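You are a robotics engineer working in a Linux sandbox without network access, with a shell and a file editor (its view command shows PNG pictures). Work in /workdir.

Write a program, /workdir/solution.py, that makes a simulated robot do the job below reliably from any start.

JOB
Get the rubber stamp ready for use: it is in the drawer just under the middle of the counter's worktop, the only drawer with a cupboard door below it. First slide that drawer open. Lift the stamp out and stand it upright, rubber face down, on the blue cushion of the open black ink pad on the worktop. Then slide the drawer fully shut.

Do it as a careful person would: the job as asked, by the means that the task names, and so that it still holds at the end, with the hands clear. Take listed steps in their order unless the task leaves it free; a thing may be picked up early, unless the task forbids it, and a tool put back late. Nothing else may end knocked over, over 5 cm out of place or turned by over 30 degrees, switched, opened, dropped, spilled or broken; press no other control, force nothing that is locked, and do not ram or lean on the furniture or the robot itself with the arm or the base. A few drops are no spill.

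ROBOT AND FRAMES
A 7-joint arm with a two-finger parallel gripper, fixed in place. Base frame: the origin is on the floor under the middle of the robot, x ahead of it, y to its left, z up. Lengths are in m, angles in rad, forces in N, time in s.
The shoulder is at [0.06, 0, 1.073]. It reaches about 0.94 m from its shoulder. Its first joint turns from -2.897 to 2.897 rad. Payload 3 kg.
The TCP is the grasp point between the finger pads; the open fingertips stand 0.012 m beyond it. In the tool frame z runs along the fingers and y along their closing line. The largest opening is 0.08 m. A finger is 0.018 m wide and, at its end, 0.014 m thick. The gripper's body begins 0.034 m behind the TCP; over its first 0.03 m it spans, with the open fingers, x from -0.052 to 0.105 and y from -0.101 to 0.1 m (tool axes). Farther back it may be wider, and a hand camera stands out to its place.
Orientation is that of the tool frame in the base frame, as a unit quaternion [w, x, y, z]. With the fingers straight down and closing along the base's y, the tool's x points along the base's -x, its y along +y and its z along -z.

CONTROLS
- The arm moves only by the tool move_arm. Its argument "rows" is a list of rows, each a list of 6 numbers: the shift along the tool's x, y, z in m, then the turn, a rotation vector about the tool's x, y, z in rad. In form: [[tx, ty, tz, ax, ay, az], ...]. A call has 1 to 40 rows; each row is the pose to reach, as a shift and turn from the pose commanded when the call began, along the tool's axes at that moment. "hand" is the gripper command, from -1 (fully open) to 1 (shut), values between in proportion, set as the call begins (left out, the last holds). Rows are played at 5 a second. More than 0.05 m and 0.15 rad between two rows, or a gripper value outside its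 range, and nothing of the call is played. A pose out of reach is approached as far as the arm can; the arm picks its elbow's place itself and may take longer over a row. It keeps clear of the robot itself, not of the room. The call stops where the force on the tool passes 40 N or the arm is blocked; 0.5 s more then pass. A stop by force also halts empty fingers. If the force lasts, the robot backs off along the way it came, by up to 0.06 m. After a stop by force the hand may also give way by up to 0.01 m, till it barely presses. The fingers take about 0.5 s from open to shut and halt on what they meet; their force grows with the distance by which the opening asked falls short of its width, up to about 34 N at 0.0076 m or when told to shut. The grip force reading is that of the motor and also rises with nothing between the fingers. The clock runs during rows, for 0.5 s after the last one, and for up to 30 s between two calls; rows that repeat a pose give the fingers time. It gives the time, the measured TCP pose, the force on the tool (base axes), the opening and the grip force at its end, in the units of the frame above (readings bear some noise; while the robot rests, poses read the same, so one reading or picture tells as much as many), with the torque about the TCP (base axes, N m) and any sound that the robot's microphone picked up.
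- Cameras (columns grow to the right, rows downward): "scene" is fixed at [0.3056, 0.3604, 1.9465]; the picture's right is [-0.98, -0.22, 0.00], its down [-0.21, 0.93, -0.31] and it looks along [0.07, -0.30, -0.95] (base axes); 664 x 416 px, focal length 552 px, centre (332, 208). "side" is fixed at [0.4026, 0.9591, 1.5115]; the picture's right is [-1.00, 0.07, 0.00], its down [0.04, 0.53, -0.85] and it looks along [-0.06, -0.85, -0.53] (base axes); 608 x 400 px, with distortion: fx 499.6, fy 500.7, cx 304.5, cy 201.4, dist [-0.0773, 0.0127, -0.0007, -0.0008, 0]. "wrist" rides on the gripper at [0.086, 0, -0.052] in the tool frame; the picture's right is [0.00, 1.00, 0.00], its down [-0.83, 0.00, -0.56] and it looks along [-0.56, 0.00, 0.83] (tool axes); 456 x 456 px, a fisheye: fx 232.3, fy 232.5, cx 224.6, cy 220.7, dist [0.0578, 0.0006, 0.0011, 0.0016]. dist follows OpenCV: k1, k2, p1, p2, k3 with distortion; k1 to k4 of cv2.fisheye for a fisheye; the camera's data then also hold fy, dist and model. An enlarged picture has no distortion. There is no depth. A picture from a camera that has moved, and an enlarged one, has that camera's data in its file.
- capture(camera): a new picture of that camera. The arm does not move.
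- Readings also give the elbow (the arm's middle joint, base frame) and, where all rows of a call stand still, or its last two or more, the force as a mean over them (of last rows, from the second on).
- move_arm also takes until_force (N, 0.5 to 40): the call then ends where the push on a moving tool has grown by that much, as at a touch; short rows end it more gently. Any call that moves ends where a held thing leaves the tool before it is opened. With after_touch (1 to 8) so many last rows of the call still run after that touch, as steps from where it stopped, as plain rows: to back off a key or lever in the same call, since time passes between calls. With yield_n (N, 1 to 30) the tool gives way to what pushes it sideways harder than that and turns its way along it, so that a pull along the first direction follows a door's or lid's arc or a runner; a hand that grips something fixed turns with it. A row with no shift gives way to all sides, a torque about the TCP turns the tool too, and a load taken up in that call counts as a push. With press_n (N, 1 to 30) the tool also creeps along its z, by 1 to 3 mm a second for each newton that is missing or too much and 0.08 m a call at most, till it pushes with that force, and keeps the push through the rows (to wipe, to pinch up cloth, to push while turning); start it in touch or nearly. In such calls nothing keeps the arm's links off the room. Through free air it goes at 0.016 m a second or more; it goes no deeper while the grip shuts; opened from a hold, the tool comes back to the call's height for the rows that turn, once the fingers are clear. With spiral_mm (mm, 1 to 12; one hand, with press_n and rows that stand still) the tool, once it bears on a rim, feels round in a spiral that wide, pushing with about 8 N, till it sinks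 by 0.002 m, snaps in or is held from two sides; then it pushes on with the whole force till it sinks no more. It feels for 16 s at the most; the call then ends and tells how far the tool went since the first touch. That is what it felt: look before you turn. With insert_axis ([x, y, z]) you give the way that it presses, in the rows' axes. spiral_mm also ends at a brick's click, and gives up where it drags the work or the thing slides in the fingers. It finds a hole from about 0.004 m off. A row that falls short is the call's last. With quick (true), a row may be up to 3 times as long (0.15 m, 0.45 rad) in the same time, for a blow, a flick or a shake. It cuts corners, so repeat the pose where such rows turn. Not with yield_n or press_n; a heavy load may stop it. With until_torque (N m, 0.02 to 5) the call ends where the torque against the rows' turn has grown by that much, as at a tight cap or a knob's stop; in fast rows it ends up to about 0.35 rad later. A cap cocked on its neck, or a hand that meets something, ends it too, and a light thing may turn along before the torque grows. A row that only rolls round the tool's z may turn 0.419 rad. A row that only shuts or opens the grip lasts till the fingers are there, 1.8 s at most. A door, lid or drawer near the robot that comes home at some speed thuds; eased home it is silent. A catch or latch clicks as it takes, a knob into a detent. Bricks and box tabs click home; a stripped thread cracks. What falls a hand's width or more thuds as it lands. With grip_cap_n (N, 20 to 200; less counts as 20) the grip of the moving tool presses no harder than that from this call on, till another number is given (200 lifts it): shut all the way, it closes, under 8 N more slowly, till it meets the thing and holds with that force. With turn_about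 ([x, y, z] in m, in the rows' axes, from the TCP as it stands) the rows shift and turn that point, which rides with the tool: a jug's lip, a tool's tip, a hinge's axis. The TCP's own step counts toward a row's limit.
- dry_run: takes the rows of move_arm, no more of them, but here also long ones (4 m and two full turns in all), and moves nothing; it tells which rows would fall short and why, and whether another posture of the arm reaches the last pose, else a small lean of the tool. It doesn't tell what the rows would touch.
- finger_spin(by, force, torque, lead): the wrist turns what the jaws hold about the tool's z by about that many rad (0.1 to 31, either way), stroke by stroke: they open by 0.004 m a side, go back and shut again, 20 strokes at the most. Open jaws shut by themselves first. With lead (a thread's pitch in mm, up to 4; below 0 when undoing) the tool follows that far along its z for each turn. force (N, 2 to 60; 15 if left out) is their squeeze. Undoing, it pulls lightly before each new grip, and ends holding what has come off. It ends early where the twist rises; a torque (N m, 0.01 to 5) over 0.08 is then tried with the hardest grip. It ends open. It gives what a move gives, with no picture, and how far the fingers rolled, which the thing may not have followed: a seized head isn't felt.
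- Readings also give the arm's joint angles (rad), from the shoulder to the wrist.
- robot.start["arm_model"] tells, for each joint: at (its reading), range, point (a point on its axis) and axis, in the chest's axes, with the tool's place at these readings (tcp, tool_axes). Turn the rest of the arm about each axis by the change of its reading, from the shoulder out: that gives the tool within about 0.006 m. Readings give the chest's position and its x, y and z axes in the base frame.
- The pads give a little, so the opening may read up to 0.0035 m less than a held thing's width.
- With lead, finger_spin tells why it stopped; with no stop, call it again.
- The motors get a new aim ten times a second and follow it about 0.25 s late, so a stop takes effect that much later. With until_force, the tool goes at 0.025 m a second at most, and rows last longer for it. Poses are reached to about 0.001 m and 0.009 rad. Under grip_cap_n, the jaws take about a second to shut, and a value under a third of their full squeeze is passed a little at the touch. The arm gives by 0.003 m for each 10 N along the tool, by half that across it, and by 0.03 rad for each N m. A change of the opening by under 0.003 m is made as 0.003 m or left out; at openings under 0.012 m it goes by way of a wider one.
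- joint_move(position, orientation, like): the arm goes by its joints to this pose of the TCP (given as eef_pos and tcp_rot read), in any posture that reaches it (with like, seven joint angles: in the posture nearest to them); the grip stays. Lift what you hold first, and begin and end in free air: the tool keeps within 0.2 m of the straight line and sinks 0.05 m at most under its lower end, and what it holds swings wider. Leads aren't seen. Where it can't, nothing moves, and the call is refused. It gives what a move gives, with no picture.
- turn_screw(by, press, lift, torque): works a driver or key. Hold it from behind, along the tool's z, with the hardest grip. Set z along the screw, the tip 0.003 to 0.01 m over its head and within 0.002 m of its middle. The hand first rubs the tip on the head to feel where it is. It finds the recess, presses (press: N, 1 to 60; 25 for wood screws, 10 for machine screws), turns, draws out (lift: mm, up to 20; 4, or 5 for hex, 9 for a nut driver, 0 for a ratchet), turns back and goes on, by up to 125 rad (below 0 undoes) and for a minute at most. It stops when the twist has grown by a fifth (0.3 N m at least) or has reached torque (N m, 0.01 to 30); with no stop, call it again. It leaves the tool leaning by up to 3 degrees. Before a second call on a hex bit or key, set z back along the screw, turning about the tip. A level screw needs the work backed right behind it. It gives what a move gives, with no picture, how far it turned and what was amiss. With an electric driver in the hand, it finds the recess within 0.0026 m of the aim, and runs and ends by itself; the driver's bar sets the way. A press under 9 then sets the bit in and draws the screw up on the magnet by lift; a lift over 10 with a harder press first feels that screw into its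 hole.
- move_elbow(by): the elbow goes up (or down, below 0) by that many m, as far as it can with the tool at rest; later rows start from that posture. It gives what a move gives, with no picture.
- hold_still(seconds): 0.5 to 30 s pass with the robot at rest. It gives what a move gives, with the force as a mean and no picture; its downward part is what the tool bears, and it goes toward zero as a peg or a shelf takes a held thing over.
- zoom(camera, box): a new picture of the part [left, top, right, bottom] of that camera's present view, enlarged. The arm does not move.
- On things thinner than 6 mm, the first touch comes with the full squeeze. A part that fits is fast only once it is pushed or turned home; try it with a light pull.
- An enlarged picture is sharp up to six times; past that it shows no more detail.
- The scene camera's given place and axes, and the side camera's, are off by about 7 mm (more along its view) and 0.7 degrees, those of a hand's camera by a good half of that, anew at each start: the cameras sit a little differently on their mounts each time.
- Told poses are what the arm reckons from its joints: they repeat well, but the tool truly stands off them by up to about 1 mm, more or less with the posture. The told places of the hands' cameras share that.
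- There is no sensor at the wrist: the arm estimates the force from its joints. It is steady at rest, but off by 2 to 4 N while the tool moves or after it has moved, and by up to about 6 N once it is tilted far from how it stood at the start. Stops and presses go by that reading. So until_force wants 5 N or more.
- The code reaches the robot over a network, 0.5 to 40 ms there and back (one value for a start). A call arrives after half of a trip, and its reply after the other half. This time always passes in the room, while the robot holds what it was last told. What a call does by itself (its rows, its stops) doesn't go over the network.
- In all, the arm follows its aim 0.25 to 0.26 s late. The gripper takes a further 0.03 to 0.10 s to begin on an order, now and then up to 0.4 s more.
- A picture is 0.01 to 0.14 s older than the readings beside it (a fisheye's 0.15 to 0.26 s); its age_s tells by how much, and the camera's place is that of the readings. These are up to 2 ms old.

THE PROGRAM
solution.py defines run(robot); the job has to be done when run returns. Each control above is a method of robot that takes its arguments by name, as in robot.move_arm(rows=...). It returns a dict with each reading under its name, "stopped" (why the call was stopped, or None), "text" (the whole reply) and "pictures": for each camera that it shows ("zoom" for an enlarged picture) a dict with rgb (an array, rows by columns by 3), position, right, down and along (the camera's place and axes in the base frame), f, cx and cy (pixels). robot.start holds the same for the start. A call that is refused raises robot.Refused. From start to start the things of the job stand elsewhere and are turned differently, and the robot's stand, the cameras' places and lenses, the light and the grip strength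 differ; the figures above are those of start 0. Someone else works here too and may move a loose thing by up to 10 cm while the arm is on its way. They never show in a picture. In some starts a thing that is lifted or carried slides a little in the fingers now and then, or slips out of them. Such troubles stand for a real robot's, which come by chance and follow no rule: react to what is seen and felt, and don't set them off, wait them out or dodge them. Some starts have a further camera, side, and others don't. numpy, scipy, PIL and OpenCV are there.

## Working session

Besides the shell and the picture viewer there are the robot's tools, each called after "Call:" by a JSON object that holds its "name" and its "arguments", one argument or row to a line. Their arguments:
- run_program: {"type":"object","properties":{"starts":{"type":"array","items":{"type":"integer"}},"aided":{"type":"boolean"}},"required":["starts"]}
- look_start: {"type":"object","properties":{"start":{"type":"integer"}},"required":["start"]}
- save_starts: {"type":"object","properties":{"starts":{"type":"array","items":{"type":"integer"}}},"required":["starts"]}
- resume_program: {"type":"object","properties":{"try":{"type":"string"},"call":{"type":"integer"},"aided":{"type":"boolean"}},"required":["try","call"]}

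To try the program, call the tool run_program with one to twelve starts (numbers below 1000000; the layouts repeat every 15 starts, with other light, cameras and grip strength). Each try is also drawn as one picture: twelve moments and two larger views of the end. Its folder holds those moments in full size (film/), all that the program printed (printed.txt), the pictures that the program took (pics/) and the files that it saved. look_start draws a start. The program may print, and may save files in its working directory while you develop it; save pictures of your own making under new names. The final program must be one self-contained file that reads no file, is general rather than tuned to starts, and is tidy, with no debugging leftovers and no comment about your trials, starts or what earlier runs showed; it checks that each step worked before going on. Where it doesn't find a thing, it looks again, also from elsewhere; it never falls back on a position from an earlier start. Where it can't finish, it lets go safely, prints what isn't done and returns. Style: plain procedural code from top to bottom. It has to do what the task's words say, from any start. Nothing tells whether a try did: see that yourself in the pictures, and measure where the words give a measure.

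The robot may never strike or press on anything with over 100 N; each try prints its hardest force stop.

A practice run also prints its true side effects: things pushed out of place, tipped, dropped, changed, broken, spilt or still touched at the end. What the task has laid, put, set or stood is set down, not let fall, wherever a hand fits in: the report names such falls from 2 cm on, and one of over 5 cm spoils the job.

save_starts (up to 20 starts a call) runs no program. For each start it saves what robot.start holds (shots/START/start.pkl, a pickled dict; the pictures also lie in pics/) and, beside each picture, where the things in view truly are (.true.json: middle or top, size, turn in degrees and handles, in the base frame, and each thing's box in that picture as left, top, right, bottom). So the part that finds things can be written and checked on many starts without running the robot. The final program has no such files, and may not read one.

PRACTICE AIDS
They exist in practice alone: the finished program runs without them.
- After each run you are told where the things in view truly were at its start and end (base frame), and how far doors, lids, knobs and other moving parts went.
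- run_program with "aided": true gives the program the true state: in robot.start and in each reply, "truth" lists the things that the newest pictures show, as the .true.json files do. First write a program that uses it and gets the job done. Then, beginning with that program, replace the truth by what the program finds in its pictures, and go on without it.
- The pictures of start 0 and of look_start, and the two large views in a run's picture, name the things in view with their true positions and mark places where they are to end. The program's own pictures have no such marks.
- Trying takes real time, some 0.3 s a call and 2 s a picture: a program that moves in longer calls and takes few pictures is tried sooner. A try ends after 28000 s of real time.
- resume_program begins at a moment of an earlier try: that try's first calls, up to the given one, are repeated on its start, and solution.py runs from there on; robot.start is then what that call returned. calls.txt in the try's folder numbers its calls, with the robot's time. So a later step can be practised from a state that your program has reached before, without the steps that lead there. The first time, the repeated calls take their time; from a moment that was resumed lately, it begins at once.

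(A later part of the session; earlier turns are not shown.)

```bash
cd /workdir; cat > mine/base.py <<'EOF'
import numpy as np
import cv2
from scipy.spatial.transform import Rotation as Rot

UP = np.array([0.0, 0.0, 1.0])
S = {}

def unit(v):
    v = np.asarray(v, float)
    return v / np.linalg.norm(v)

def rot_of(r):
    w, x, y, z = r["tcp_rot"]
    return Rot.from_quat([x, y, z, w]).as_matrix()

def quat_of(R):
    x, y, z, w = Rot.from_matrix(R).as_quat()
    return [w, x, y, z]

def frame(z, x):
    z = unit(z); x = unit(x - z * (x @ z))
    return np.column_stack([x, np.cross(z, x), z])

def begin(robot):
    S["r"] = robot.start
    S["p"] = np.array(robot.start["eef_pos"]); S["R"] = rot_of(robot.start)

def rows_to(p, R, step=0.04, turn=0.12):
    d = S["R"].T @ (p - S["p"]); a = Rot.from_matrix(S["R"].T @ R).as_rotvec()
    n = int(max(1, np.ceil(np.linalg.norm(d) / step), np.ceil(np.linalg.norm(a) / turn)))
    return [list(np.r_[d, a] * (i + 1) / n) for i in range(n)]

def go(robot, p, R=None, step=0.04, turn=0.12, **kw):
    R = S["R"] if R is None else R
    p = np.asarray(p, float)
    r = robot.move_arm(rows=rows_to(p, R, step, turn), **kw)
    S["r"] = r
    err = np.linalg.norm(np.array(r["eef_pos"]) - p)
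    if r["stopped"] or err > 0.004:
        S["p"] = np.array(r["eef_pos"]); S["R"] = rot_of(r)
    else:
        S["p"] = p; S["R"] = R
    print("go", np.round(p, 4), kw, "->", r["text"].replace("\n", " | "), list(r.get("pictures", {})))
    return r

def jump(robot, p, R, like=None):
    kw = {} if like is None else {"like": list(like)}
    r = robot.joint_move(position=list(p), orientation=quat_of(R), **kw)
    S["r"] = r; S["p"] = np.array(r["eef_pos"]); S["R"] = rot_of(r)
    print("jump", np.round(p, 4), "->", r["text"].replace("\n", " | "))
    return r
EOF
cat mine/base.py > solution.py; cat >> solution.py <<'EOF'

def run(robot):
    begin(robot)
    d = [t for t in robot.start["truth"] if "drawer" in t["name"]][0]
    h = np.array(d["handles"][0]); n = -unit(d["axis"]); v = np.cross(UP, n)
    R0 = frame(-UP, -n)
    go(robot, h - 0.15 * n + 0.15 * UP, R0)
    r = robot.capture(camera="wrist"); print(r["text"], r.keys())
    r = robot.zoom(camera="wrist", box=[130, 100, 330, 300]); print(r["text"], {k: v for k, v in r["pictures"]["zoom"].items() if k != "rgb"})
    go(robot, h - 0.12 * n + 0.0 * UP, frame(-UP + 0.8 * n, -n))
    robot.capture(camera="wrist")
    robot.zoom(camera="wrist", box=[100, 100, 350, 350])
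    robot.capture(camera="side")
    robot.zoom(camera="side", box=[100, 200, 400, 400])
    robot.capture(camera="scene")
    for s in (1, -1):
        R = frame(n - 0.3 * UP, s * v)
        print(robot.dry_run(rows=rows_to(h - 0.08 * n, R))["text"])
EOF
```

```text
(no output)
```

Call:
{"name": "run_program", "arguments": {
  "starts": [0],
  "aided": true
}}

```text
start 0: the program ran to its end; ended at 5 s after 11 calls; force stops 0; side effects: none; picture: runs/003_start0/film.png
truly, at the start (base frame, m): left counter cupboard drawer middle [0.876, 0.297, 0.779], slid to 0.0 (shut 0.0, open 0.475); ink pad top [0.737, -0.053, 0.924], turned -41.0 degrees; kitchen scale tare button middle [0.742, 0.195, 0.929], slid to -0.0 (shut 0.0, open 0.002); ink pad middle [0.761, -0.025, 0.918], turned -41.0 degrees
truly, at the end (base frame, m): left counter cupboard drawer middle [0.876, 0.297, 0.779], slid to 0.0 (shut 0.0, open 0.475); ink pad top [0.737, -0.053, 0.924], turned -41.0 degrees; kitchen scale tare button middle [0.742, 0.195, 0.929], slid to -0.0 (shut 0.0, open 0.002); kitchen scale middle [0.828, 0.25, 0.919], turned -90.0 degrees; left counter cupboard door middle [0.677, 0.298, 0.438], turned to 0.0 degrees (shut 0.0, open 94.0); scoop middle [0.778, 0.58, 0.931], turned -90.0 degrees; ink pad middle [0.761, -0.025, 0.918], turned -41.0 degrees
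truly, parts that move: left counter cupboard drawer slides from 0 (shut) to 475 (open) mm: 0 at the start, 0 to 0 on the way, 0 at the end; kitchen scale tare button slides from 0 (shut) to 2 (open) mm: -0 at the start, -0 to -0 on the way, -0 at the end; left counter cupboard door turns from 0 (shut) to 94 (open) degrees: 0 at the start, 0 to 0 on the way, 0 at the end
go [0.478 0.297 0.946] {} -> time_s: 1.9 | eef_pos: [0.4775, 0.2973, 0.9457] | tcp_rot: [0.0, 0.002, 1.0, -0.001] | contact_force: [1.0, -1.1, 0.1] | moment: [0.04, 0.15, -0.05] | finger_gap: 0.08 | grasp_force: 0.1 | joint angles: [0.431, 0.075, 0.188, 2.332, -0.023, 0.737, 0.637] | elbow: [0.1489, 0.0579, 1.382] | joints allow a turn about the tool's z of: [1.396, -4.189] | chest position: [-0.0001, -0.0, 1.0728] | chest axes: [[1.0, 0.0, 0.0001], [0.0, 1.0, 0.0], [-0.0001, 0.0, 1.0]] []
taken dict_keys(['stopped', 'text', 'taken', 'truth', 'pictures'])
1.99 times; it has an f, cx and cy of its own {'position': array([0.3915, 0.2977, 0.9978]), 'right': array([ 0.002 ,  1.    , -0.0013]), 'down': array([ 0.8262, -0.0009,  0.5634]), 'along': array([ 0.5633, -0.0022, -0.8262]), 'f': 462.1, 'cx': 213.9, 'cy': 279.5, 'age_s': 0.191}
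go [0.508 0.297 0.796] {} -> time_s: 5.2 | eef_pos: [0.5082, 0.2959, 0.7948] | tcp_rot: [0.331, 0.0, 0.944, -0.001] | contact_force: [0.9, 1.0, 0.5] | moment: [-0.12, 0.06, -0.27] | finger_gap: 0.08 | grasp_force: 0.1 | joint angles: [1.719, 1.066, -1.169, 2.372, -0.913, -0.454, 2.011] | elbow: [0.0919, 0.3001, 1.1969] | joints allow a turn about the tool's z of: [2.269, -5.934] | chest position: [0.0, -0.0, 1.0728] | chest axes: [[1.0, 0.0, 0.0], [0.0, 1.0, 0.0], [0.0, 0.0, 1.0]] []
would fall short: row 4, 5, 6, 7, 8, 9, 10, 11, 12, 13, 14 (row 4: joint 6 at its end (1 is at the shoulder); short by 0.002 m and 0.087 rad; another posture of the arm reaches the last pose)
every row is in reach
```

```bash
cd /workdir; ls -R runs/003_start0; cat runs/003_start0/calls.txt | cut -c1-200; cat runs/003_start0/pics/*zoom*.json | head -c 1500
```

```text
runs/003_start0:
calls.txt
film
film.png
pics
printed.txt
solution.py

runs/003_start0/film:
00_0s.png
01_0s.png
02_5s.png
03_5s.png
04_5s.png
05_5s.png
06_5s.png
07_5s.png
08_5s.png
09_5s.png
10_5s.png
11_5s.png

runs/003_start0/pics:
000_scene.json
000_scene.png
000_side.json
000_side.png
000_wrist.json
000_wrist.png
002_wrist.json
002_wrist.png
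003_zoom.json
003_zoom.png
006_wrist.json
006_wrist.png
007_zoom.json
007_zoom.png
008_side.json
008_side.png
009_zoom.json
009_zoom.png
010_scene.json
010_scene.png
1 1.9 s move_arm
2 1.9 s capture
3 1.9 s zoom
4 5.2 s move_arm
5 5.2 s capture
6 5.2 s zoom
7 5.2 s capture
8 5.2 s zoom
9 5.2 s capture
10 5.2 s dry_run
11 5.2 s dry_run
{"position": [0.3915, 0.2977, 0.9978], "right": [0.002, 1.0, -0.0013], "down": [0.8262, -0.0009, 0.5634], "along": [0.5633, -0.0022, -0.8262], "f": 462.1, "cx": 213.9, "cy": 279.5, "age_s": 0.191}{"position": [0.4085, 0.2959, 0.7817], "right": [-0.0006, 1.0, -0.0016], "down": [0.2943, 0.0017, 0.9557], "along": [0.9557, 0.0, -0.2943], "f": 352.5, "cx": 226.9, "cy": 218.4, "age_s": 0.202}{"position": [0.4026, 0.9591, 1.5115], "right": [-0.9975, 0.0703, 0.0], "down": [0.0373, 0.5293, -0.8476], "along": [-0.0595, -0.8455, -0.5306], "f": 968.3, "cx": 412.9, "cy": 2.5, "age_s": 0.041}
```

View /workdir/runs/003_start0/film.png

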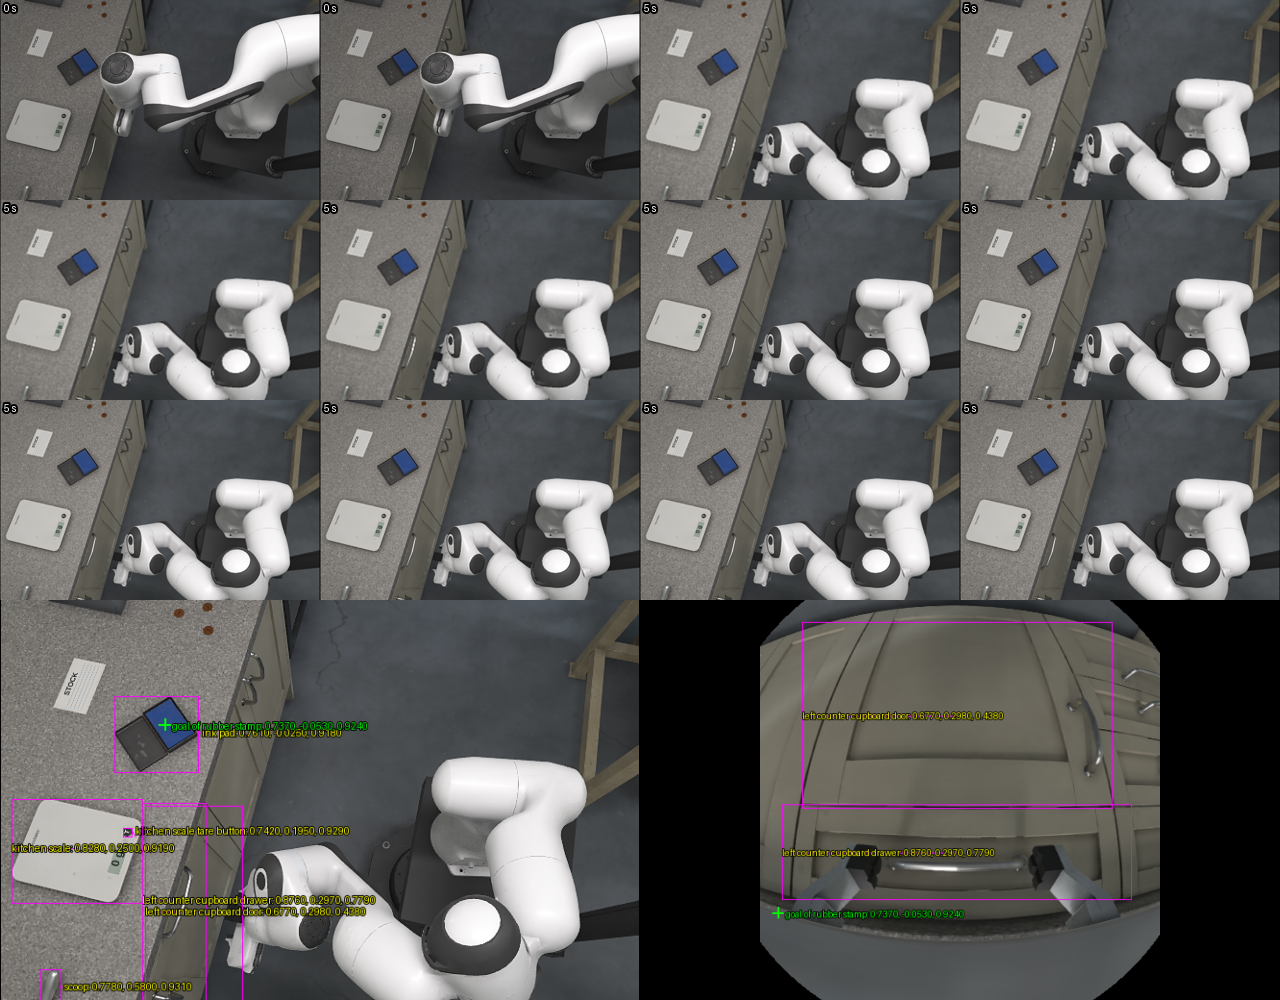

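```bash
cd /workdir; cat > mine/sheet.py <<'EOF'
import sys, cv2, numpy as np
def sheet(out, files, cols=3, w=600, h=None):
    ims=[]
    for f in files:
        im=cv2.imread(f) if isinstance(f,str) else f
        H=h or w
        s=min(w/im.shape[1],H/im.shape[0])
        im=cv2.resize(im,None,fx=s,fy=s,interpolation=cv2.INTER_CUBIC if s>1 else cv2.INTER_AREA)
        c=np.zeros((H,w,3),np.uint8); c[:im.shape[0],:im.shape[1]]=im[:H,:w]
        if isinstance(f,str): cv2.putText(c,f.replace('runs/','').replace('/pics/',' ')[:-4],(4,16),0,0.5,(0,255,255),1)
        ims.append(c)
    while len(ims)%cols: ims.append(np.zeros_like(ims[0]))
    cv2.imwrite(out,np.vstack([np.hstack(ims[i:i+cols]) for i in range(0,len(ims),cols)]))
if __name__=='__main__':
    sheet(sys.argv[1],sys.argv[4:],int(sys.argv[2]),int(sys.argv[3]))
EOF
P=runs/003_start0/pics; python3 mine/sheet.py mine/a.png 3 560 $P/002_wrist.png $P/003_zoom.png $P/007_zoom.png $P/008_side.png $P/009_zoom.png $P/006_wrist.png; python3 -c "
import cv2
for f in ['003','007','009']: print(cv2.imread('$P/'+f+'_zoom.png').shape)"
```

```text
(456, 456, 3)
(456, 456, 3)
(397, 608, 3)
```

View /workdir/mine/a.png

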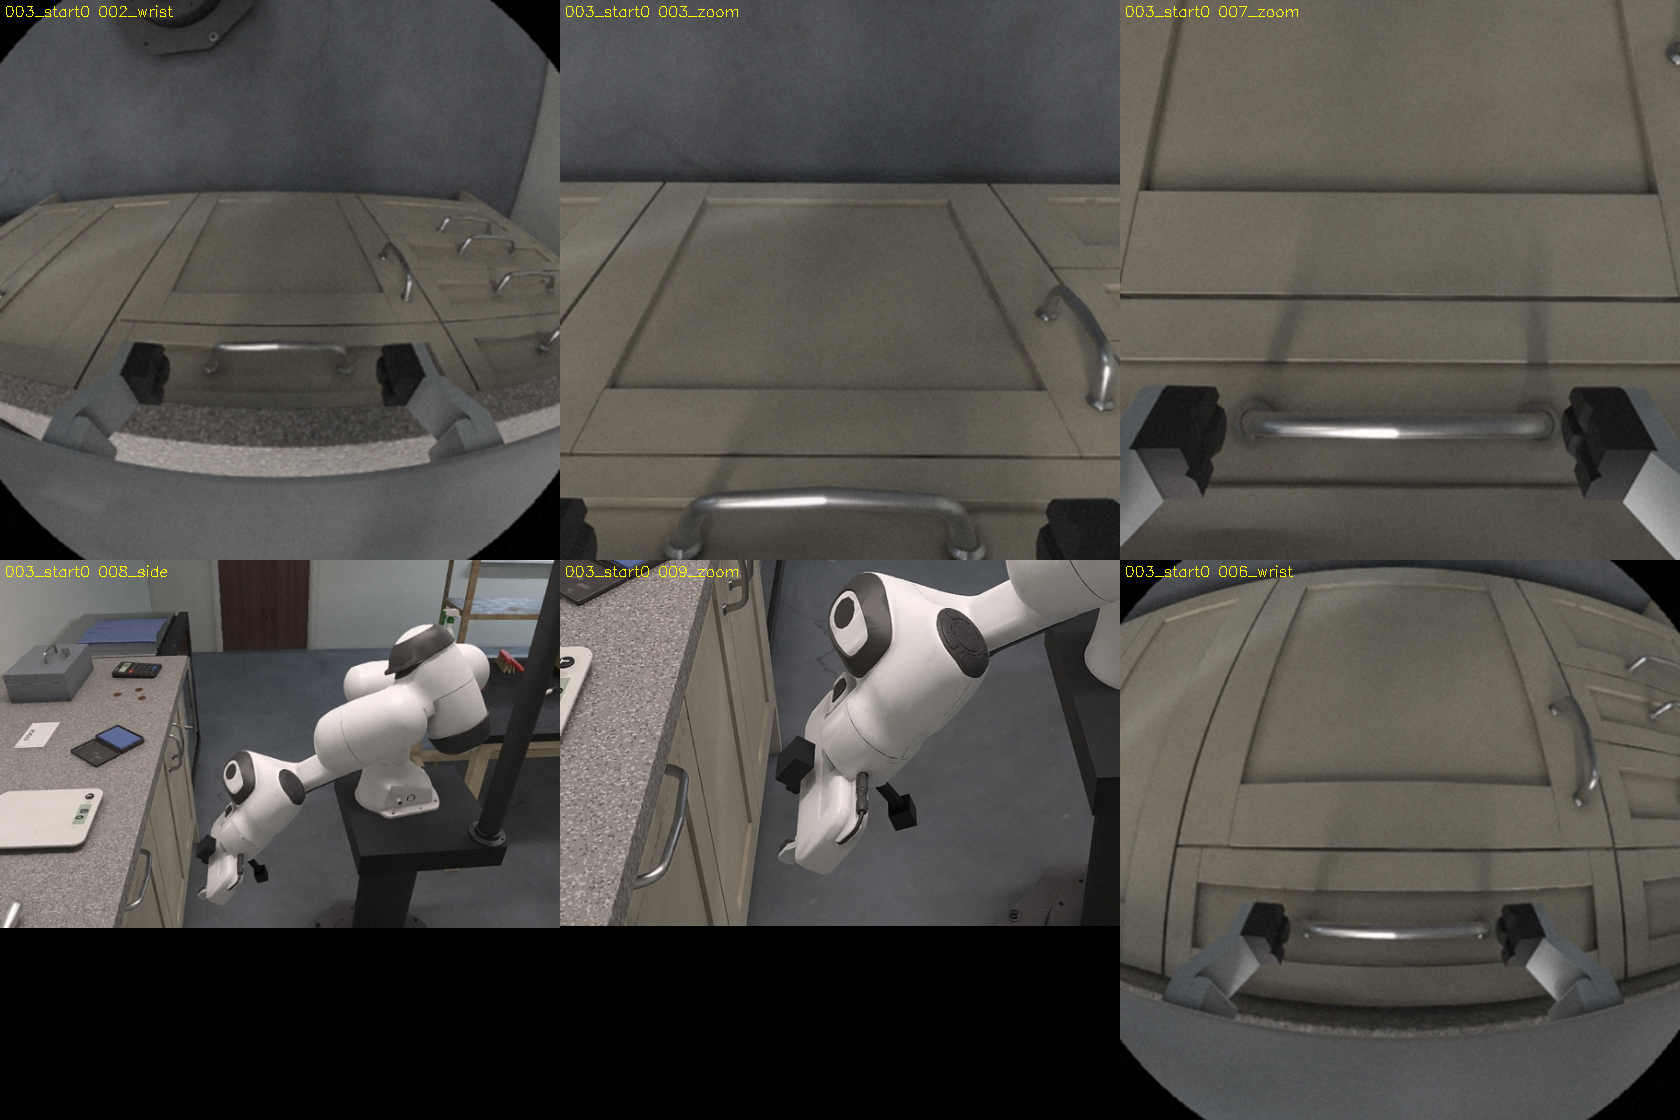

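```bash
cd /workdir; cat > mine/geo.py <<'EOF'
import json, numpy as np, cv2
def load(path):
    c=json.load(open(path[:-4]+'.json'))
    c={k:(np.array(v) if isinstance(v,list) else v) for k,v in c.items()}
    c['rgb']=cv2.imread(path)[:,:,::-1].copy()
    return c
def ray(c,px):
    px=np.atleast_2d(np.array(px,float))
    K=np.array([[c['f'],0,c['cx']],[0,c.get('fy',c['f']),c['cy']],[0,0,1]])
    if c.get('model')=='fisheye': n=cv2.fisheye.undistortPoints(px[:,None],K,np.array(c['dist']))[:,0]
    else: n=cv2.undistortPoints(px[:,None],K,np.array(c.get('dist',np.zeros(5)),float))[:,0]
    return c['along']+n[:,:1]*c['right']+n[:,1:]*c['down']
def hit(c,px,axis,val):
    d=ray(c,px); t=(val-c['position'][axis])/d[:,axis]
    return c['position']+t[:,None]*d
EOF
python3 - <<'EOF'
import sys; sys.path.insert(0,'mine')
from geo import *
np.set_printoptions(precision=3,suppress=True)
k=456/560
c=load('runs/003_start0/pics/002_wrist.png')
print('edge top',hit(c,[[280*k,447*k]],2,0.91))
c0=load('start0/pics/000_wrist.png')
g=c0['rgb'][225:250,150:170].mean((1,2)); print(np.round(g))
print('edge top',hit(c0,[[160,241]],2,0.91))
print('drawer bottom, frame',hit(c,[[280*k,322*k],[120*k,320*k],[440*k,325*k]],0,0.668))
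c=load('runs/003_start0/pics/007_zoom.png')
print(hit(c,[[(1400-1120)*k,298*k],[(1400-1120)*k,362*k],[(1400-1120)*k,487*k]],0,0.668))
print(hit(c,[[(1400-1120)*k,414*k],[(1400-1120)*k,439*k]],0,0.628))
print(hit(c,[[(1258-1120)*k,422*k],[(1540-1120)*k,422*k]],0,0.672))
c=load('shots/0/pics/000_scene.png')
print('plate',hit(c,[[416,334],[590,365],[595,215]],2,0.74))
print('pole',hit(c,[[570,343]],2,0.74))
c=load('shots/0/pics/000_side.png')
print('plate',hit(c,[[363,229],[389,320],[549,312]],2,0.74))
print('pole',hit(c,[[529,297]],2,0.74))
print('table',hit(c,[[487,207],[478,118]],2,0.75))
EOF
cat > mine/kin.py <<'EOF'
import numpy as np, pickle
from scipy.spatial.transform import Rotation as Rot
st=pickle.load(open('/workdir/shots/0/start.pkl','rb'))
M=st['arm_model']; CH=np.array(st['chest position'])
AT=np.array(M['at']); RANGE=np.array(M['range']); PT=np.array(M['point'])+CH; AX=np.array(M['axis']); AX/=np.linalg.norm(AX,axis=1)[:,None]
TCP=np.array(M['tcp'])+CH; TR=Rot.from_matrix(np.array(M['tool_axes']).T).as_matrix()
def skew(a): return np.array([[0,-a[2],a[1]],[a[2],0,-a[0]],[-a[1],a[0],0]])
K=[skew(a) for a in AX]; K2=[k@k for k in K]
def fk(q):
    q=np.atleast_2d(q); N=len(q)
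    R=np.tile(np.eye(3),(N,1,1)); t=np.zeros((N,3)); P=[];A=[]
    for i in range(7):
        P.append(R@PT[i]+t); A.append(R@AX[i])
        d=(q[:,i]-AT[i])[:,None,None]
        R=R@(np.eye(3)+np.sin(d)*K[i]+(1-np.cos(d))*K2[i]); t=P[-1]-R@PT[i]
    return R@TCP+t,R@TR,np.stack(P,1),np.stack(A,1)
def ik(q,p,R,it=40,margin=0.1):
    q=np.array(q,float)
    for _ in range(it):
        t,Rq,P,A=fk(q)
        e=np.concatenate([p-t,0.3*Rot.from_matrix(R@Rq.transpose(0,2,1)).as_rotvec()],1)
        J=np.concatenate([np.cross(A,t[:,None]-P),0.3*A],2)
        dq=(J@np.linalg.solve(J.transpose(0,2,1)@J+1e-4*np.eye(6),e[:,:,None]))[:,:,0]
        dq*=np.minimum(1,0.4/np.abs(dq).max(1,keepdims=True).clip(1e-9))
        q=np.clip(q+dq,RANGE[:,0]+margin,RANGE[:,1]-margin)
    return q,np.linalg.norm(e,axis=1)<1e-3
EOF
python3 - <<'EOF'
import sys; sys.path.insert(0,'mine')
from kin import *
np.set_printoptions(precision=3,suppress=True,linewidth=200)
t,R,P,A=fk([1.719, 1.066, -1.169, 2.372, -0.913, -0.454, 2.011]); print(t,Rot.from_matrix(R).as_quat(),P)
EOF
```

```text
edge top [[0.619 0.3   0.91 ]]
[ 90.  89.  89.  89.  89.  89.  87.  84.  76.  76.  75.  76.  77.  76.
  76.  78.  78.  77.  81. 108. 139. 147. 146. 144. 143.]
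edge top [[0.615 0.042 0.91 ]]
drawer bottom, frame [[0.668 0.303 0.716]
 [0.668 0.065 0.721]
 [0.668 0.537 0.733]]
[[0.668 0.297 0.721]
 [0.668 0.297 0.759]
 [0.668 0.297 0.826]]
[[0.628 0.297 0.787]
 [0.628 0.297 0.799]]
[[0.672 0.215 0.793]
 [0.672 0.377 0.793]]
plate [[ 0.153  0.22   0.74 ]
 [-0.215  0.202  0.74 ]
 [-0.2   -0.133  0.74 ]]
pole [[-0.17   0.166  0.74 ]]
plate [[ 0.17  -0.121  0.74 ]
 [ 0.17   0.215  0.74 ]
 [-0.186  0.222  0.74 ]]
pole [[-0.162  0.172  0.74 ]]
table [[-0.2   -0.188  0.75 ]
 [-0.415 -0.828  0.75 ]]
[[0.508 0.296 0.795]] [[-0.     0.944 -0.     0.331]] [[[0.06  0.    1.073]
  [0.06  0.    1.073]
  [0.019 0.274 1.226]
  [0.092 0.3   1.197]
  [0.408 0.217 0.98 ]
  [0.408 0.217 0.98 ]
  [0.446 0.296 0.873]]]
```

```bash
cd /workdir; cat > mine/lay.py <<'EOF'
import json,glob,numpy as np
LAY=[]
for s in range(15):
    T={}
    for f in glob.glob(f'/workdir/shots/{s}/pics/*.true.json'):
        for t in json.load(open(f))['things']:
            T[t['name']+('T' if 'top' in t else '')]=t
    d=T['left counter cupboard drawer']; n=-np.array(d['axis']); n/=np.linalg.norm(n)
    LAY.append(dict(h=np.array(d['handles'][0]),n=n,v=np.cross([0,0,1],n),pad=np.array(T['ink padT']['top']),yaw=T['ink padT']['yaw']))
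EOF
cat > mine/feas.py <<'EOF'
import sys; sys.path.insert(0,'mine')
from kin import *; from lay import LAY
np.set_printoptions(precision=2,suppress=True,linewidth=200)
UP=np.array([0,0,1.])
def spheres(q):
    t,R,P,A=fk(q)
    e,w=P[:,3],P[:,4]; f=P[:,6]; z=R[:,:,2]; x=R[:,:,0]; y=R[:,:,1]
    pts=[(e,.09),((e+w)/2,.075),(w,.07),(t-.207*z,.06),(t-.26*z,.05),(t-.13*z,.05),(t-.065*z+.075*y,.035),(t-.065*z-.075*y,.035),(t-.052*z+.086*x,.025)]
    return np.stack([p for p,_ in pts],1),np.array([r for _,r in pts])
def clear(q,L,pull):
    C,r=spheres(q)
    def box(C,lo,hi): return np.linalg.norm(np.maximum(np.maximum(np.array(lo)-C,C-np.array(hi)),0),axis=-1)
    own=np.minimum(box(C,[-.2,-.125,0.68],[.165,.22,.74])-r, box(C,[-.165,.17,.7],[-.165,.17,2])-r-.025)
    base=box(C[:,2:],[.0,0,.74],[.06,0,1.07])-r[2:]-.1
    Lc=(C-L['h'])@np.column_stack([L['n'],L['v'],UP])
    room=np.minimum(box(Lc,[-.01,-2,.074],[1,2,.114]),box(Lc,[.04-pull,-.24,-.08],[1,.24,.074]))[:,:6]-r[:6]
    return np.minimum(np.minimum(own.min(1),base.min(1)),room.min(1))
def grip(L,psi,s,th):
    y=np.cos(th)*UP+np.sin(th)*L['n']; z0=np.cos(th)*L['n']-np.sin(th)*UP
    z=np.cos(psi)*z0+np.sin(psi)*L['v']; y=s*y
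    return np.column_stack([np.cross(y,z),y,z])
if __name__=='__main__':
  rng=np.random.default_rng(0)
  for li in [0,1,3,4,5,9,11,13]:
    L=LAY[li]; sh=L['h']-[.06,0,0]
    print('layout',li,'u,v from shoulder',round(sh@L['n'],2),round(sh@L['v'],2))
    for s in (1,-1):
        out=[]
        for psi in np.radians([-60,-45,-30,-15,0,15,30,45,60]):
            R=grip(L,psi,s,np.radians(5))
            q,ok=ik(rng.uniform(RANGE[:,0],RANGE[:,1],(120,7)),L['h'],R,margin=.15); q=q[ok]
            best=-1
            for d in np.arange(0,.41,.025):
                if len(q)==0: break
                q2,ok=ik(q,L['h']-d*L['n'],R,8,margin=.15)
                ok&=(clear(q2,L,d)>.01)&(np.abs(q2-q).max(1)<.3); q=q2[ok]
                if len(q): best=d
            out.append(best)
        print('  cam',(grip(L,0,s,0)[:,0]@L['v']),np.array(out))
EOF
python3 mine/feas.py
```

```text
layout 0 u,v from shoulder 0.57 0.3
  cam 1.0 [0.4  0.4  0.4  0.4  0.4  0.4  0.3  0.25 0.28]
  cam -1.0 [0.4  0.4  0.4  0.4  0.4  0.4  0.3  0.25 0.28]
layout 1 u,v from shoulder 0.44 0.5
  cam 1.0000000000000002 [-1.   0.4  0.4  0.4  0.4  0.4  0.4  0.4 -1. ]
  cam -1.0000000000000002 [-1.   0.4  0.4  0.4  0.4  0.4  0.4  0.2 -1. ]
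layout 3 u,v from shoulder 0.52 0.45
  cam 1.0 [-1.    0.4   0.4   0.4   0.4   0.4   0.38  0.25  0.23]
  cam -1.0 [-1.    0.4   0.4   0.4   0.4   0.4   0.4   0.25  0.08]
layout 4 u,v from shoulder 0.48 0.44
  cam 1.0 [0.4  0.4  0.4  0.4  0.4  0.4  0.4  0.4  0.03]
  cam -1.0 [0.4  0.4  0.4  0.4  0.4  0.4  0.4  0.33 0.  ]
layout 5 u,v from shoulder 0.37 0.6
  cam 1.0 [-1.  -1.   0.4  0.4  0.4  0.4  0.4  0.4  0.1]
  cam -1.0 [-1.   -1.    0.4   0.4   0.4   0.4   0.4   0.35 -1.  ]
layout 9 u,v from shoulder 0.64 0.19
  cam 1.0000000000000002 [0.4  0.4  0.38 0.33 0.35 0.05 0.25 0.28 0.33]
  cam -1.0000000000000002 [0.4  0.4  0.38 0.33 0.35 0.28 0.25 0.28 0.33]
layout 11 u,v from shoulder 0.42 0.45
  cam 1.0 [0.4  0.4  0.4  0.4  0.4  0.4  0.4  0.25 0.08]
  cam -1.0 [0.4  0.4  0.4  0.4  0.4  0.4  0.4  0.25 0.03]
layout 13 u,v from shoulder 0.64 0.29
  cam 1.0000000000000002 [0.4  0.4  0.4  0.38 0.33 0.18 0.33 0.3  0.28]
  cam -1.0000000000000002 [0.4  0.4  0.4  0.38 0.33 0.18 0.33 0.3  0.28]
```

```bash
cd /workdir; cat > mine/feas2.py <<'EOF'
import sys; sys.path.insert(0,'mine')
from feas import *
rng=np.random.default_rng(0)
for li in [0,1,5,9,11,13]:
    L=LAY[li]; sh=L['h']-[.06,0,0]
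    print('layout',li,'u,v from shoulder',round(sh@L['n'],2),round(sh@L['v'],2),'az',round(np.arctan2(sh[1],sh[0]),2))
    for s in (1,-1):
        for psi in (-25,-10,10):
            R=grip(L,np.radians(psi),s,np.radians(5))
            q,ok=ik(rng.uniform(RANGE[:,0],RANGE[:,1],(400,7)),L['h']-.06*L['n'],R,margin=.1); q=q[ok]
            q=q[q[:,1]>-0.3]
            q0=q.copy(); good=np.ones(len(q),bool); mar=np.full(len(q),9.); cl=mar.copy()
            for d in np.r_[.03,np.arange(0,.31,.025)]:
                q2,ok=ik(q,L['h']-d*L['n'],R,8,margin=.05)
                good&=ok&(np.abs(q2-q).max(1)<.3); q=q2
                cl=np.minimum(cl,clear(q,L,d)); mar=np.minimum(mar,np.minimum(q-RANGE[:,0],RANGE[:,1]-q).min(1))
            sc=np.where(good&(cl>.02),mar,-1); i=sc.argmax()
            print('  cam',round(grip(L,0,s,0)[:,0]@L['v']),psi,'margin %.2f clear %.3f'%(sc[i],cl[i]),q0[i],q[i])
EOF
python3 mine/feas2.py
```

```text
layout 0 u,v from shoulder 0.57 0.3 az 0.48
  cam 1 -25 margin 0.67 clear 0.075 [ 0.49  0.83  0.36  2.06 -1.99  1.62 -1.97] [ 0.69  0.8   0.61  2.37 -1.58  1.92 -1.68]
  cam 1 -10 margin 0.52 clear 0.075 [ 1.16  0.78 -0.36  2.16 -2.01  1.16 -1.69] [ 1.46  0.62 -0.1   2.51 -1.58  1.43 -1.6 ]
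  cam 1 10 margin 0.40 clear 0.024 [ 1.65  1.06 -0.85  2.22 -2.32  0.88 -1.12] [ 2.15  0.79 -0.68  2.64 -1.8   1.06 -1.31]
  cam -1 -25 margin 0.66 clear 0.075 [ 1.21  0.84 -0.37  2.04 -1.65  1.18  1.27] [ 1.5   0.66 -0.13  2.38 -1.3   1.44  1.41]
  cam -1 -10 margin 0.52 clear 0.075 [ 1.17  0.78 -0.37  2.16 -2.01  1.15  1.45] [ 1.47  0.62 -0.1   2.51 -1.58  1.43  1.54]
  cam -1 10 margin 0.30 clear 0.024 [ 1.28  0.8  -0.53  2.26 -2.44  1.13  1.77] [ 1.61  0.6  -0.25  2.66 -1.94  1.39  1.74]
layout 1 u,v from shoulder 0.44 0.5 az 0.07
  cam 1 -25 margin 0.69 clear 0.075 [ 0.45  0.99  0.03  1.61 -1.44  1.58 -2.14] [ 0.71  0.97  0.22  1.69 -1.17  1.87 -1.98]
  cam 1 -10 margin 0.80 clear 0.083 [ 0.44  0.89  0.02  1.82 -1.69  1.44 -2.02] [ 0.7   0.87  0.23  1.9  -1.38  1.74 -1.93]
  cam 1 10 margin 0.83 clear 0.083 [ 0.7   0.83 -0.32  2.01 -1.95  1.14 -1.76] [ 0.99  0.75 -0.08  2.14 -1.57  1.43 -1.81]
  cam -1 -25 margin 0.69 clear 0.075 [ 0.44  0.99  0.04  1.61 -1.45  1.59  1.01] [ 0.7   0.97  0.23  1.69 -1.18  1.88  1.16]
  cam -1 -10 margin 0.80 clear 0.083 [ 0.35  0.89  0.12  1.83 -1.74  1.5   1.12] [ 0.61  0.89  0.33  1.9  -1.43  1.8   1.23]
  cam -1 10 margin 0.71 clear 0.083 [ 0.43  0.79 -0.03  2.03 -2.08  1.3   1.31] [ 0.69  0.76  0.22  2.14 -1.69  1.61  1.32]
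layout 5 u,v from shoulder 0.37 0.6 az 1.02
  cam 1 -25 margin 0.49 clear 0.075 [ 1.39  1.19  0.03  1.22 -1.33  1.71 -2.3 ] [ 1.67  1.23  0.18  1.14 -1.16  2.02 -2.21]
  cam 1 -10 margin 0.66 clear 0.083 [ 1.39  1.04  0.01  1.52 -1.53  1.51 -2.17] [ 1.66  1.07  0.19  1.47 -1.32  1.83 -2.12]
  cam 1 10 margin 0.79 clear 0.083 [ 1.39  0.9  -0.05  1.79 -1.87  1.3  -1.98] [ 1.66  0.91  0.16  1.79 -1.58  1.61 -2.  ]
  cam -1 -25 margin 0.49 clear 0.075 [ 1.43  1.19 -0.03  1.23 -1.29  1.68  0.83] [ 1.71  1.23  0.12  1.15 -1.11  1.99  0.93]
  cam -1 -10 margin 0.66 clear 0.083 [ 1.4   1.04  0.    1.52 -1.52  1.5   0.97] [ 1.67  1.07  0.17  1.47 -1.31  1.82  1.02]
  cam -1 10 margin 0.79 clear 0.083 [ 1.31  0.9   0.04  1.79 -1.92  1.35  1.15] [ 1.58  0.93  0.25  1.79 -1.63  1.66  1.14]
layout 9 u,v from shoulder 0.64 0.19 az 1.08
  cam 1 -25 margin 0.47 clear 0.031 [ 1.72  0.81 -0.35  2.08 -1.94  1.15 -1.77] [ 2.    0.61 -0.14  2.57 -1.61  1.42 -1.57]
  cam 1 -10 margin 0.35 clear 0.021 [ 1.72  0.78 -0.39  2.18 -2.29  1.13 -1.57] [ 2.01  0.59 -0.16  2.68 -1.9   1.44 -1.44]
  cam 1 10 margin -1.00 clear -0.004 [-0.27  1.63  1.04  2.24  2.66  1.11 -2.76] [-0.45  1.56  0.61  2.81  2.28  1.51 -2.85]
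  cam -1 -25 margin 0.47 clear 0.049 [ 1.56  0.78 -0.18  2.09 -2.01  1.25  1.34] [ 1.8   0.6   0.04  2.57 -1.66  1.52  1.56]
  cam -1 -10 margin 0.35 clear 0.021 [ 1.64  0.76 -0.32  2.18 -2.32  1.17  1.54] [ 1.91  0.58 -0.08  2.69 -1.92  1.48  1.69]
  cam -1 10 margin -1.00 clear -0.003 [-0.16  1.45  1.    2.26  2.73  1.19  0.54] [-0.27  1.43  0.64  2.83  2.4   1.66  0.42]
layout 11 u,v from shoulder 0.42 0.45 az 0.82
  cam 1 -25 margin 0.81 clear 0.075 [ 1.19  0.88  0.08  1.85 -1.47  1.59 -2.01] [ 1.44  0.88  0.3   1.89 -1.14  1.87 -1.86]
  cam 1 -10 margin 0.90 clear 0.083 [ 1.15  0.79  0.1   2.03 -1.74  1.5  -1.91] [ 1.41  0.81  0.34  2.08 -1.36  1.79 -1.81]
  cam 1 10 margin 0.72 clear 0.050 [ 1.64  0.79 -0.44  2.19 -1.95  1.12 -1.63] [ 1.94  0.69 -0.17  2.3  -1.48  1.39 -1.72]
  cam -1 -25 margin 0.81 clear 0.075 [ 1.27  0.88 -0.01  1.85 -1.42  1.54  1.12] [ 1.52  0.86  0.21  1.9  -1.1   1.82  1.27]
  cam -1 -10 margin 0.81 clear 0.065 [ 1.6   0.84 -0.38  2.03 -1.51  1.2   1.25] [ 1.88  0.77 -0.13  2.1  -1.15  1.51  1.26]
  cam -1 10 margin 0.65 clear 0.083 [ 1.18  0.71 -0.    2.22 -2.11  1.37  1.41] [ 1.45  0.71  0.29  2.3  -1.66  1.66  1.42]
layout 13 u,v from shoulder 0.64 0.29 az 1.21
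  cam 1 -25 margin 0.70 clear 0.073 [ 1.51  0.86  0.02  1.9  -1.92  1.36 -1.98] [ 1.72  0.69  0.23  2.34 -1.6   1.63 -1.74]
  cam 1 -10 margin 0.56 clear 0.026 [ 1.71  0.82 -0.25  2.01 -2.14  1.15 -1.76] [ 1.98  0.62 -0.03  2.47 -1.79  1.46 -1.63]
  cam 1 10 margin 0.21 clear 0.023 [ 1.75  0.8  -0.36  2.11 -2.6   1.13 -1.47] [ 2.03  0.59 -0.13  2.62 -2.2   1.47 -1.45]
  cam -1 -25 margin 0.69 clear 0.075 [ 1.23  0.89  0.32  1.91 -2.08  1.53  1.1 ] [ 1.39  0.78  0.54  2.34 -1.73  1.84  1.39]
  cam -1 -10 margin 0.56 clear 0.025 [ 1.71  0.82 -0.25  2.01 -2.14  1.15  1.38] [ 1.99  0.62 -0.04  2.47 -1.79  1.45  1.52]
  cam -1 10 margin 0.20 clear 0.029 [ 1.7   0.78 -0.31  2.11 -2.62  1.14  1.64] [ 1.97  0.59 -0.08  2.63 -2.21  1.49  1.67]
```

```bash
cd /workdir; cat mine/base.py > solution.py; cat >> solution.py <<'EOF'

def run(robot):
    begin(robot)
    d = [t for t in robot.start["truth"] if "drawer" in t["name"]][0]
    h = np.array(d["handles"][0]); n = -unit(d["axis"]); v = np.cross(UP, n)
    R0 = frame(-UP, -n)
    sh = h - [0.06, 0, 0]
    psi = np.clip(np.arctan2(sh @ v, sh @ n) - np.radians(55), np.radians(-30), 0)
    z = np.cos(psi) * n + np.sin(psi) * v
    Rg = frame(z, -v)
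    go(robot, h - 0.2 * n + 0.3 * UP, R0)
    robot.capture(camera="wrist")
    go(robot, h - 0.15 * z + 0.1 * UP, Rg)
    go(robot, h - 0.07 * z, Rg)
    robot.capture(camera="wrist")
    go(robot, h + 0.003 * z, Rg, until_force=10, hand=-0.2)
    robot.capture(camera="wrist")
    print(robot.move_arm(rows=[[0] * 6] * 2, hand=1)["text"])
    robot.capture(camera="wrist")
    go(robot, S["p"] - 0.03 * n, step=0.005, yield_n=10)
    go(robot, S["p"] - 0.27 * n, step=0.015, yield_n=10)
    robot.capture(camera="wrist")
    robot.capture(camera="scene")
    print(robot.move_arm(rows=[[0] * 6] * 2, hand=-0.2)["text"])
    go(robot, S["p"] - 0.04 * z)
    go(robot, S["p"] + 0.25 * UP + 0.04 * z, hand=-1)
    go(robot, h - 0.05 * n + 0.25 * UP, R0)
    r = robot.capture(camera="wrist")
    print([t for t in r["truth"] if "stamp" in t["name"]])
    robot.zoom(camera="wrist", box=[100, 60, 350, 310])
    robot.capture(camera="scene")
EOF
```

```text
(no output)
```

Call:
{"name": "run_program", "arguments": {
  "starts": [0,9],
  "aided": true
}}

```text
start 0: the program ran to its end; ended at 26 s after 20 calls; force stops 0; side effects: stamp was dragged, not carried; picture: runs/004_start0/film.png
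truly, at the start (base frame, m): left counter cupboard drawer middle [0.876, 0.297, 0.779], slid to 0.0 (shut 0.0, open 0.475); ink pad top [0.737, -0.053, 0.924], turned -41.0 degrees; kitchen scale tare button middle [0.742, 0.195, 0.929], slid to -0.0 (shut 0.0, open 0.002); ink pad middle [0.761, -0.025, 0.918], turned -41.0 degrees
truly, at the end (base frame, m): left counter cupboard drawer middle [0.576, 0.297, 0.779], slid to 0.2998 (shut 0.0, open 0.475); rubber stamp middle [0.473, 0.344, 0.798], turned -47.0 degrees; ink pad top [0.737, -0.053, 0.924], turned -41.0 degrees; kitchen scale tare button middle [0.742, 0.195, 0.929], slid to -0.0 (shut 0.0, open 0.002); kitchen scale middle [0.828, 0.25, 0.919], turned -90.0 degrees; scoop middle [0.778, 0.58, 0.931], turned -90.0 degrees; ink pad middle [0.761, -0.025, 0.918], turned -41.0 degrees
truly, parts that move: left counter cupboard drawer slides from 0 (shut) to 475 (open) mm: 0 at the start, 0 to 299.8 on the way, 299.8 at the end; kitchen scale tare button slides from 0 (shut) to 2 (open) mm: -0 at the start, -0 to -0 on the way, -0 at the end; left counter cupboard door turns from 0 (shut) to 94 (open) degrees: 0 at the start, 0 to 0 on the way, 0 at the end
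0.2] | moment: [0.17, 0.06, -0.22] | finger_gap: 0.0113 | grasp_force: 34.3 | joint angles: [0.958, 0.771, 0.372, 2.311, -1.454, 1.838, 1.517] | elbow: [0.1938, 0.2419, 1.246] | joints allow a turn about the tool's z of: [0.524, -5.061] | chest position: [0.0, -0.0, 1.0728] | chest axes: [[1.0, 0.0, 0.0], [0.0, 1.0, 0.0], [0.0, 0.0, 1.0]] []
time_s: 19.0
eef_pos: [0.3306, 0.2952, 0.7964]
tcp_rot: [0.367, -0.369, 0.605, -0.602]
contact_force: [-0.6, 0.4, 0.1]
mean force: [-0.46, 0.72, -0.07]
moment: [0.09, 0.13, -0.18]
finger_gap: 0.0484
grasp_force: 0.1
joint angles: [0.955, 0.766, 0.374, 2.314, -1.456, 1.833, 1.508]
elbow: [0.1941, 0.241, 1.2471]
joints allow a turn about the tool's z of: [0.524, -5.061]
chest position: [0.0, -0.0, 1.0728]
chest axes: [[1.0, 0.0, 0.0], [0.0, 1.0, 0.0], [0.0, 0.0, 1.0]]
go [0.2951 0.314  0.796 ] {} -> time_s: 19.9 | eef_pos: [0.2948, 0.3141, 0.7965] | tcp_rot: [0.367, -0.368, 0.606, -0.602] | contact_force: [0.1, 0.1, 0.9] | moment: [0.18, 0.16, -0.31] | finger_gap: 0.0484 | grasp_force: 0.1 | joint angles: [1.011, 0.792, 0.415, 2.274, -1.381, 1.874, 1.513] | elbow: [0.179, 0.2531, 1.241] | joints allow a turn about the tool's z of: [0.524, -5.061] | chest position: [0.0, -0.0, 1.0728] | chest axes: [[1.0, 0.0, 0.0], [0.0, 1.0, -0.0001], [0.0, 0.0001, 1.0]] []
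go [0.3307 0.2956 1.046 ] {'hand': -1} -> time_s: 21.9 | eef_pos: [0.3304, 0.2952, 1.0465] | tcp_rot: [-0.366, 0.37, -0.603, 0.605] | contact_force: [-1.1, 1.2, 0.6] | moment: [0.11, 0.15, -0.35] | finger_gap: 0.08 | grasp_force: 0.1 | joint angles: [0.867, -0.047, 0.518, 2.587, -1.316, 1.712, 0.984] | elbow: [0.0662, 0.0701, 1.3921] | joints allow a turn about the tool's z of: [1.047, -4.538] | chest position: [0.0, -0.0, 1.0728] | chest axes: [[1.0, 0.0, 0.0], [0.0, 1.0, 0.0], [0.0, 0.0, 1.0]] []
go [0.578 0.297 1.046] {} -> time_s: 25.6 | eef_pos: [0.5778, 0.2971, 1.0464] | tcp_rot: [0.0, -0.001, 1.0, 0.0] | contact_force: [0.9, 1.3, 0.1] | moment: [-0.13, 0.0, -0.19] | finger_gap: 0.08 | grasp_force: 0.1 | joint angles: [0.428, 0.169, 0.099, 1.916, -0.019, 1.056, 0.532] | elbow: [0.179, 0.0628, 1.3709] | joints allow a turn about the tool's z of: [1.571, -4.189] | chest position: [-0.0001, -0.0, 1.0728] | chest axes: [[1.0, -0.0001, 0.0001], [0.0001, 1.0, 0.0], [-0.0001, 0.0, 1.0]] []
[{'name': 'rubber stamp', 'centre': [0.473, 0.344, 0.798], 'size': [0.062, 0.032, 0.078], 'yaw': -47.0, 'tilt': 0, 'foot_top_z': [0.759, 0.837], 'handles': [[0.473, 0.344, 0.82]]}]

start 9: the program ran to its end; ended at 27 s after 20 calls; force stops 0; side effects: stamp was dragged, not carried; picture: runs/004_start9/film.png
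truly, at the start (base frame, m): left counter cupboard drawer middle [0.55, 0.759, 0.779], slid to 0.0 (shut 0.0, open 0.475); ink pad top [0.672, 0.421, 0.924], turned 174.0 degrees; ink pad middle [0.669, 0.385, 0.918], turned 174.0 degrees
truly, at the end (base frame, m): left counter cupboard drawer middle [0.338, 0.547, 0.779], slid to 0.3001 (shut 0.0, open 0.475); ink pad top [0.672, 0.421, 0.924], turned 174.0 degrees; kitchen scale tare button middle [0.528, 0.592, 0.929], slid to -0.0 (shut 0.0, open 0.002); kitchen scale middle [0.55, 0.692, 0.919], turned -45.0 degrees; scoop middle [0.281, 0.89, 0.931], turned -45.0 degrees; ink pad middle [0.669, 0.385, 0.918], turned 174.0 degrees
truly, parts that move: left counter cupboard drawer slides from 0 (shut) to 475 (open) mm: 0 at the start, 0 to 300.1 on the way, 300.1 at the end; kitchen scale tare button slides from 0 (shut) to 2 (open) mm: -0 at the start, -0 to -0 on the way, -0 at the end; left counter cupboard door turns from 0 (shut) to 94 (open) degrees: 0 at the start, 0 to 0 on the way, 0 at the end
.1658 0.3726 0.796 ] {'yield_n': 10} -> time_s: 19.2 | eef_pos: [0.1667, 0.3722, 0.7956] | tcp_rot: [0.562, -0.56, 0.429, -0.432] | contact_force: [3.3, 1.3, -1.8] | moment: [0.01, -0.08, -0.49] | finger_gap: 0.0116 | grasp_force: 24.7 | joint angles: [1.127, 0.84, 0.623, 2.505, -1.808, 2.035, 1.555] | elbow: [0.1359, 0.2742, 1.2339] | joints allow a turn about the tool's z of: [0.524, -5.236] | chest position: [0.0001, 0.0, 1.073] | chest axes: [[1.0, 0.0, -0.0001], [0.0, 1.0, 0.0], [0.0001, 0.0, 1.0]] []
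time_s: 20.5
eef_pos: [0.1661, 0.3727, 0.7956]
tcp_rot: [0.562, -0.56, 0.429, -0.432]
contact_force: [0.1, 1.1, -1.3]
mean force: [0.6, 1.13, -1.44]
moment: [-0.15, -0.06, -0.55]
finger_gap: 0.0485
grasp_force: 0.1
joint angles: [1.129, 0.84, 0.625, 2.503, -1.808, 2.035, 1.553]
elbow: [0.1359, 0.2742, 1.2339]
joints allow a turn about the tool's z of: [0.524, -5.236]
chest position: [-0.0, 0.0, 1.073]
chest axes: [[1.0, 0.0, 0.0], [0.0, 1.0, 0.0], [0.0, 0.0, 1.0]]
go [0.1271 0.3623 0.796 ] {} -> time_s: 21.4 | eef_pos: [0.1274, 0.3624, 0.7961] | tcp_rot: [0.562, -0.56, 0.429, -0.432] | contact_force: [-1.1, -0.2, -1.2] | moment: [-0.03, -0.04, -0.36] | finger_gap: 0.0485 | grasp_force: 0.0 | joint angles: [1.19, 0.878, 0.675, 2.485, -1.71, 2.086, 1.588] | elbow: [0.118, 0.2828, 1.2252] | joints allow a turn about the tool's z of: [0.524, -5.236] | chest position: [-0.0, 0.0, 1.073] | chest axes: [[1.0, 0.0, 0.0], [0.0, 1.0, 0.0], [0.0, 0.0, 1.0]] []
go [0.1658 0.3726 1.046 ] {'hand': -1} -> time_s: 23.4 | eef_pos: [0.1653, 0.3724, 1.0457] | tcp_rot: [-0.561, 0.561, -0.431, 0.43] | contact_force: [-1.1, -0.4, -2.2] | moment: [-0.04, -0.08, -0.4] | finger_gap: 0.0799 | grasp_force: 0.0 | joint angles: [0.892, -0.394, 0.956, 2.806, -1.412, 1.292, 0.981] | elbow: [-0.0409, -0.0178, 1.3832] | joints allow a turn about the tool's z of: [1.047, -4.538] | chest position: [-0.0001, -0.0001, 1.073] | chest axes: [[1.0, 0.0, 0.0], [0.0, 1.0, 0.0], [0.0, 0.0, 1.0]] []
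go [0.3396 0.5486 1.046 ] {} -> time_s: 27.2 | eef_pos: [0.3397, 0.5484, 1.0454] | tcp_rot: [-0.001, -0.383, 0.924, 0.0] | contact_force: [-0.3, 2.4, -0.8] | moment: [-0.31, 0.05, -0.05] | finger_gap: 0.0799 | grasp_force: 0.0 | joint angles: [0.627, 0.255, 0.511, 1.841, -0.138, 1.082, 0.403] | elbow: [0.157, 0.1199, 1.3609] | joints allow a turn about the tool's z of: [1.745, -4.538] | chest position: [-0.0001, 0.0, 1.073] | chest axes: [[1.0, 0.0, 0.0001], [0.0, 1.0, 0.0], [-0.0001, 0.0, 1.0]] []
[]
```

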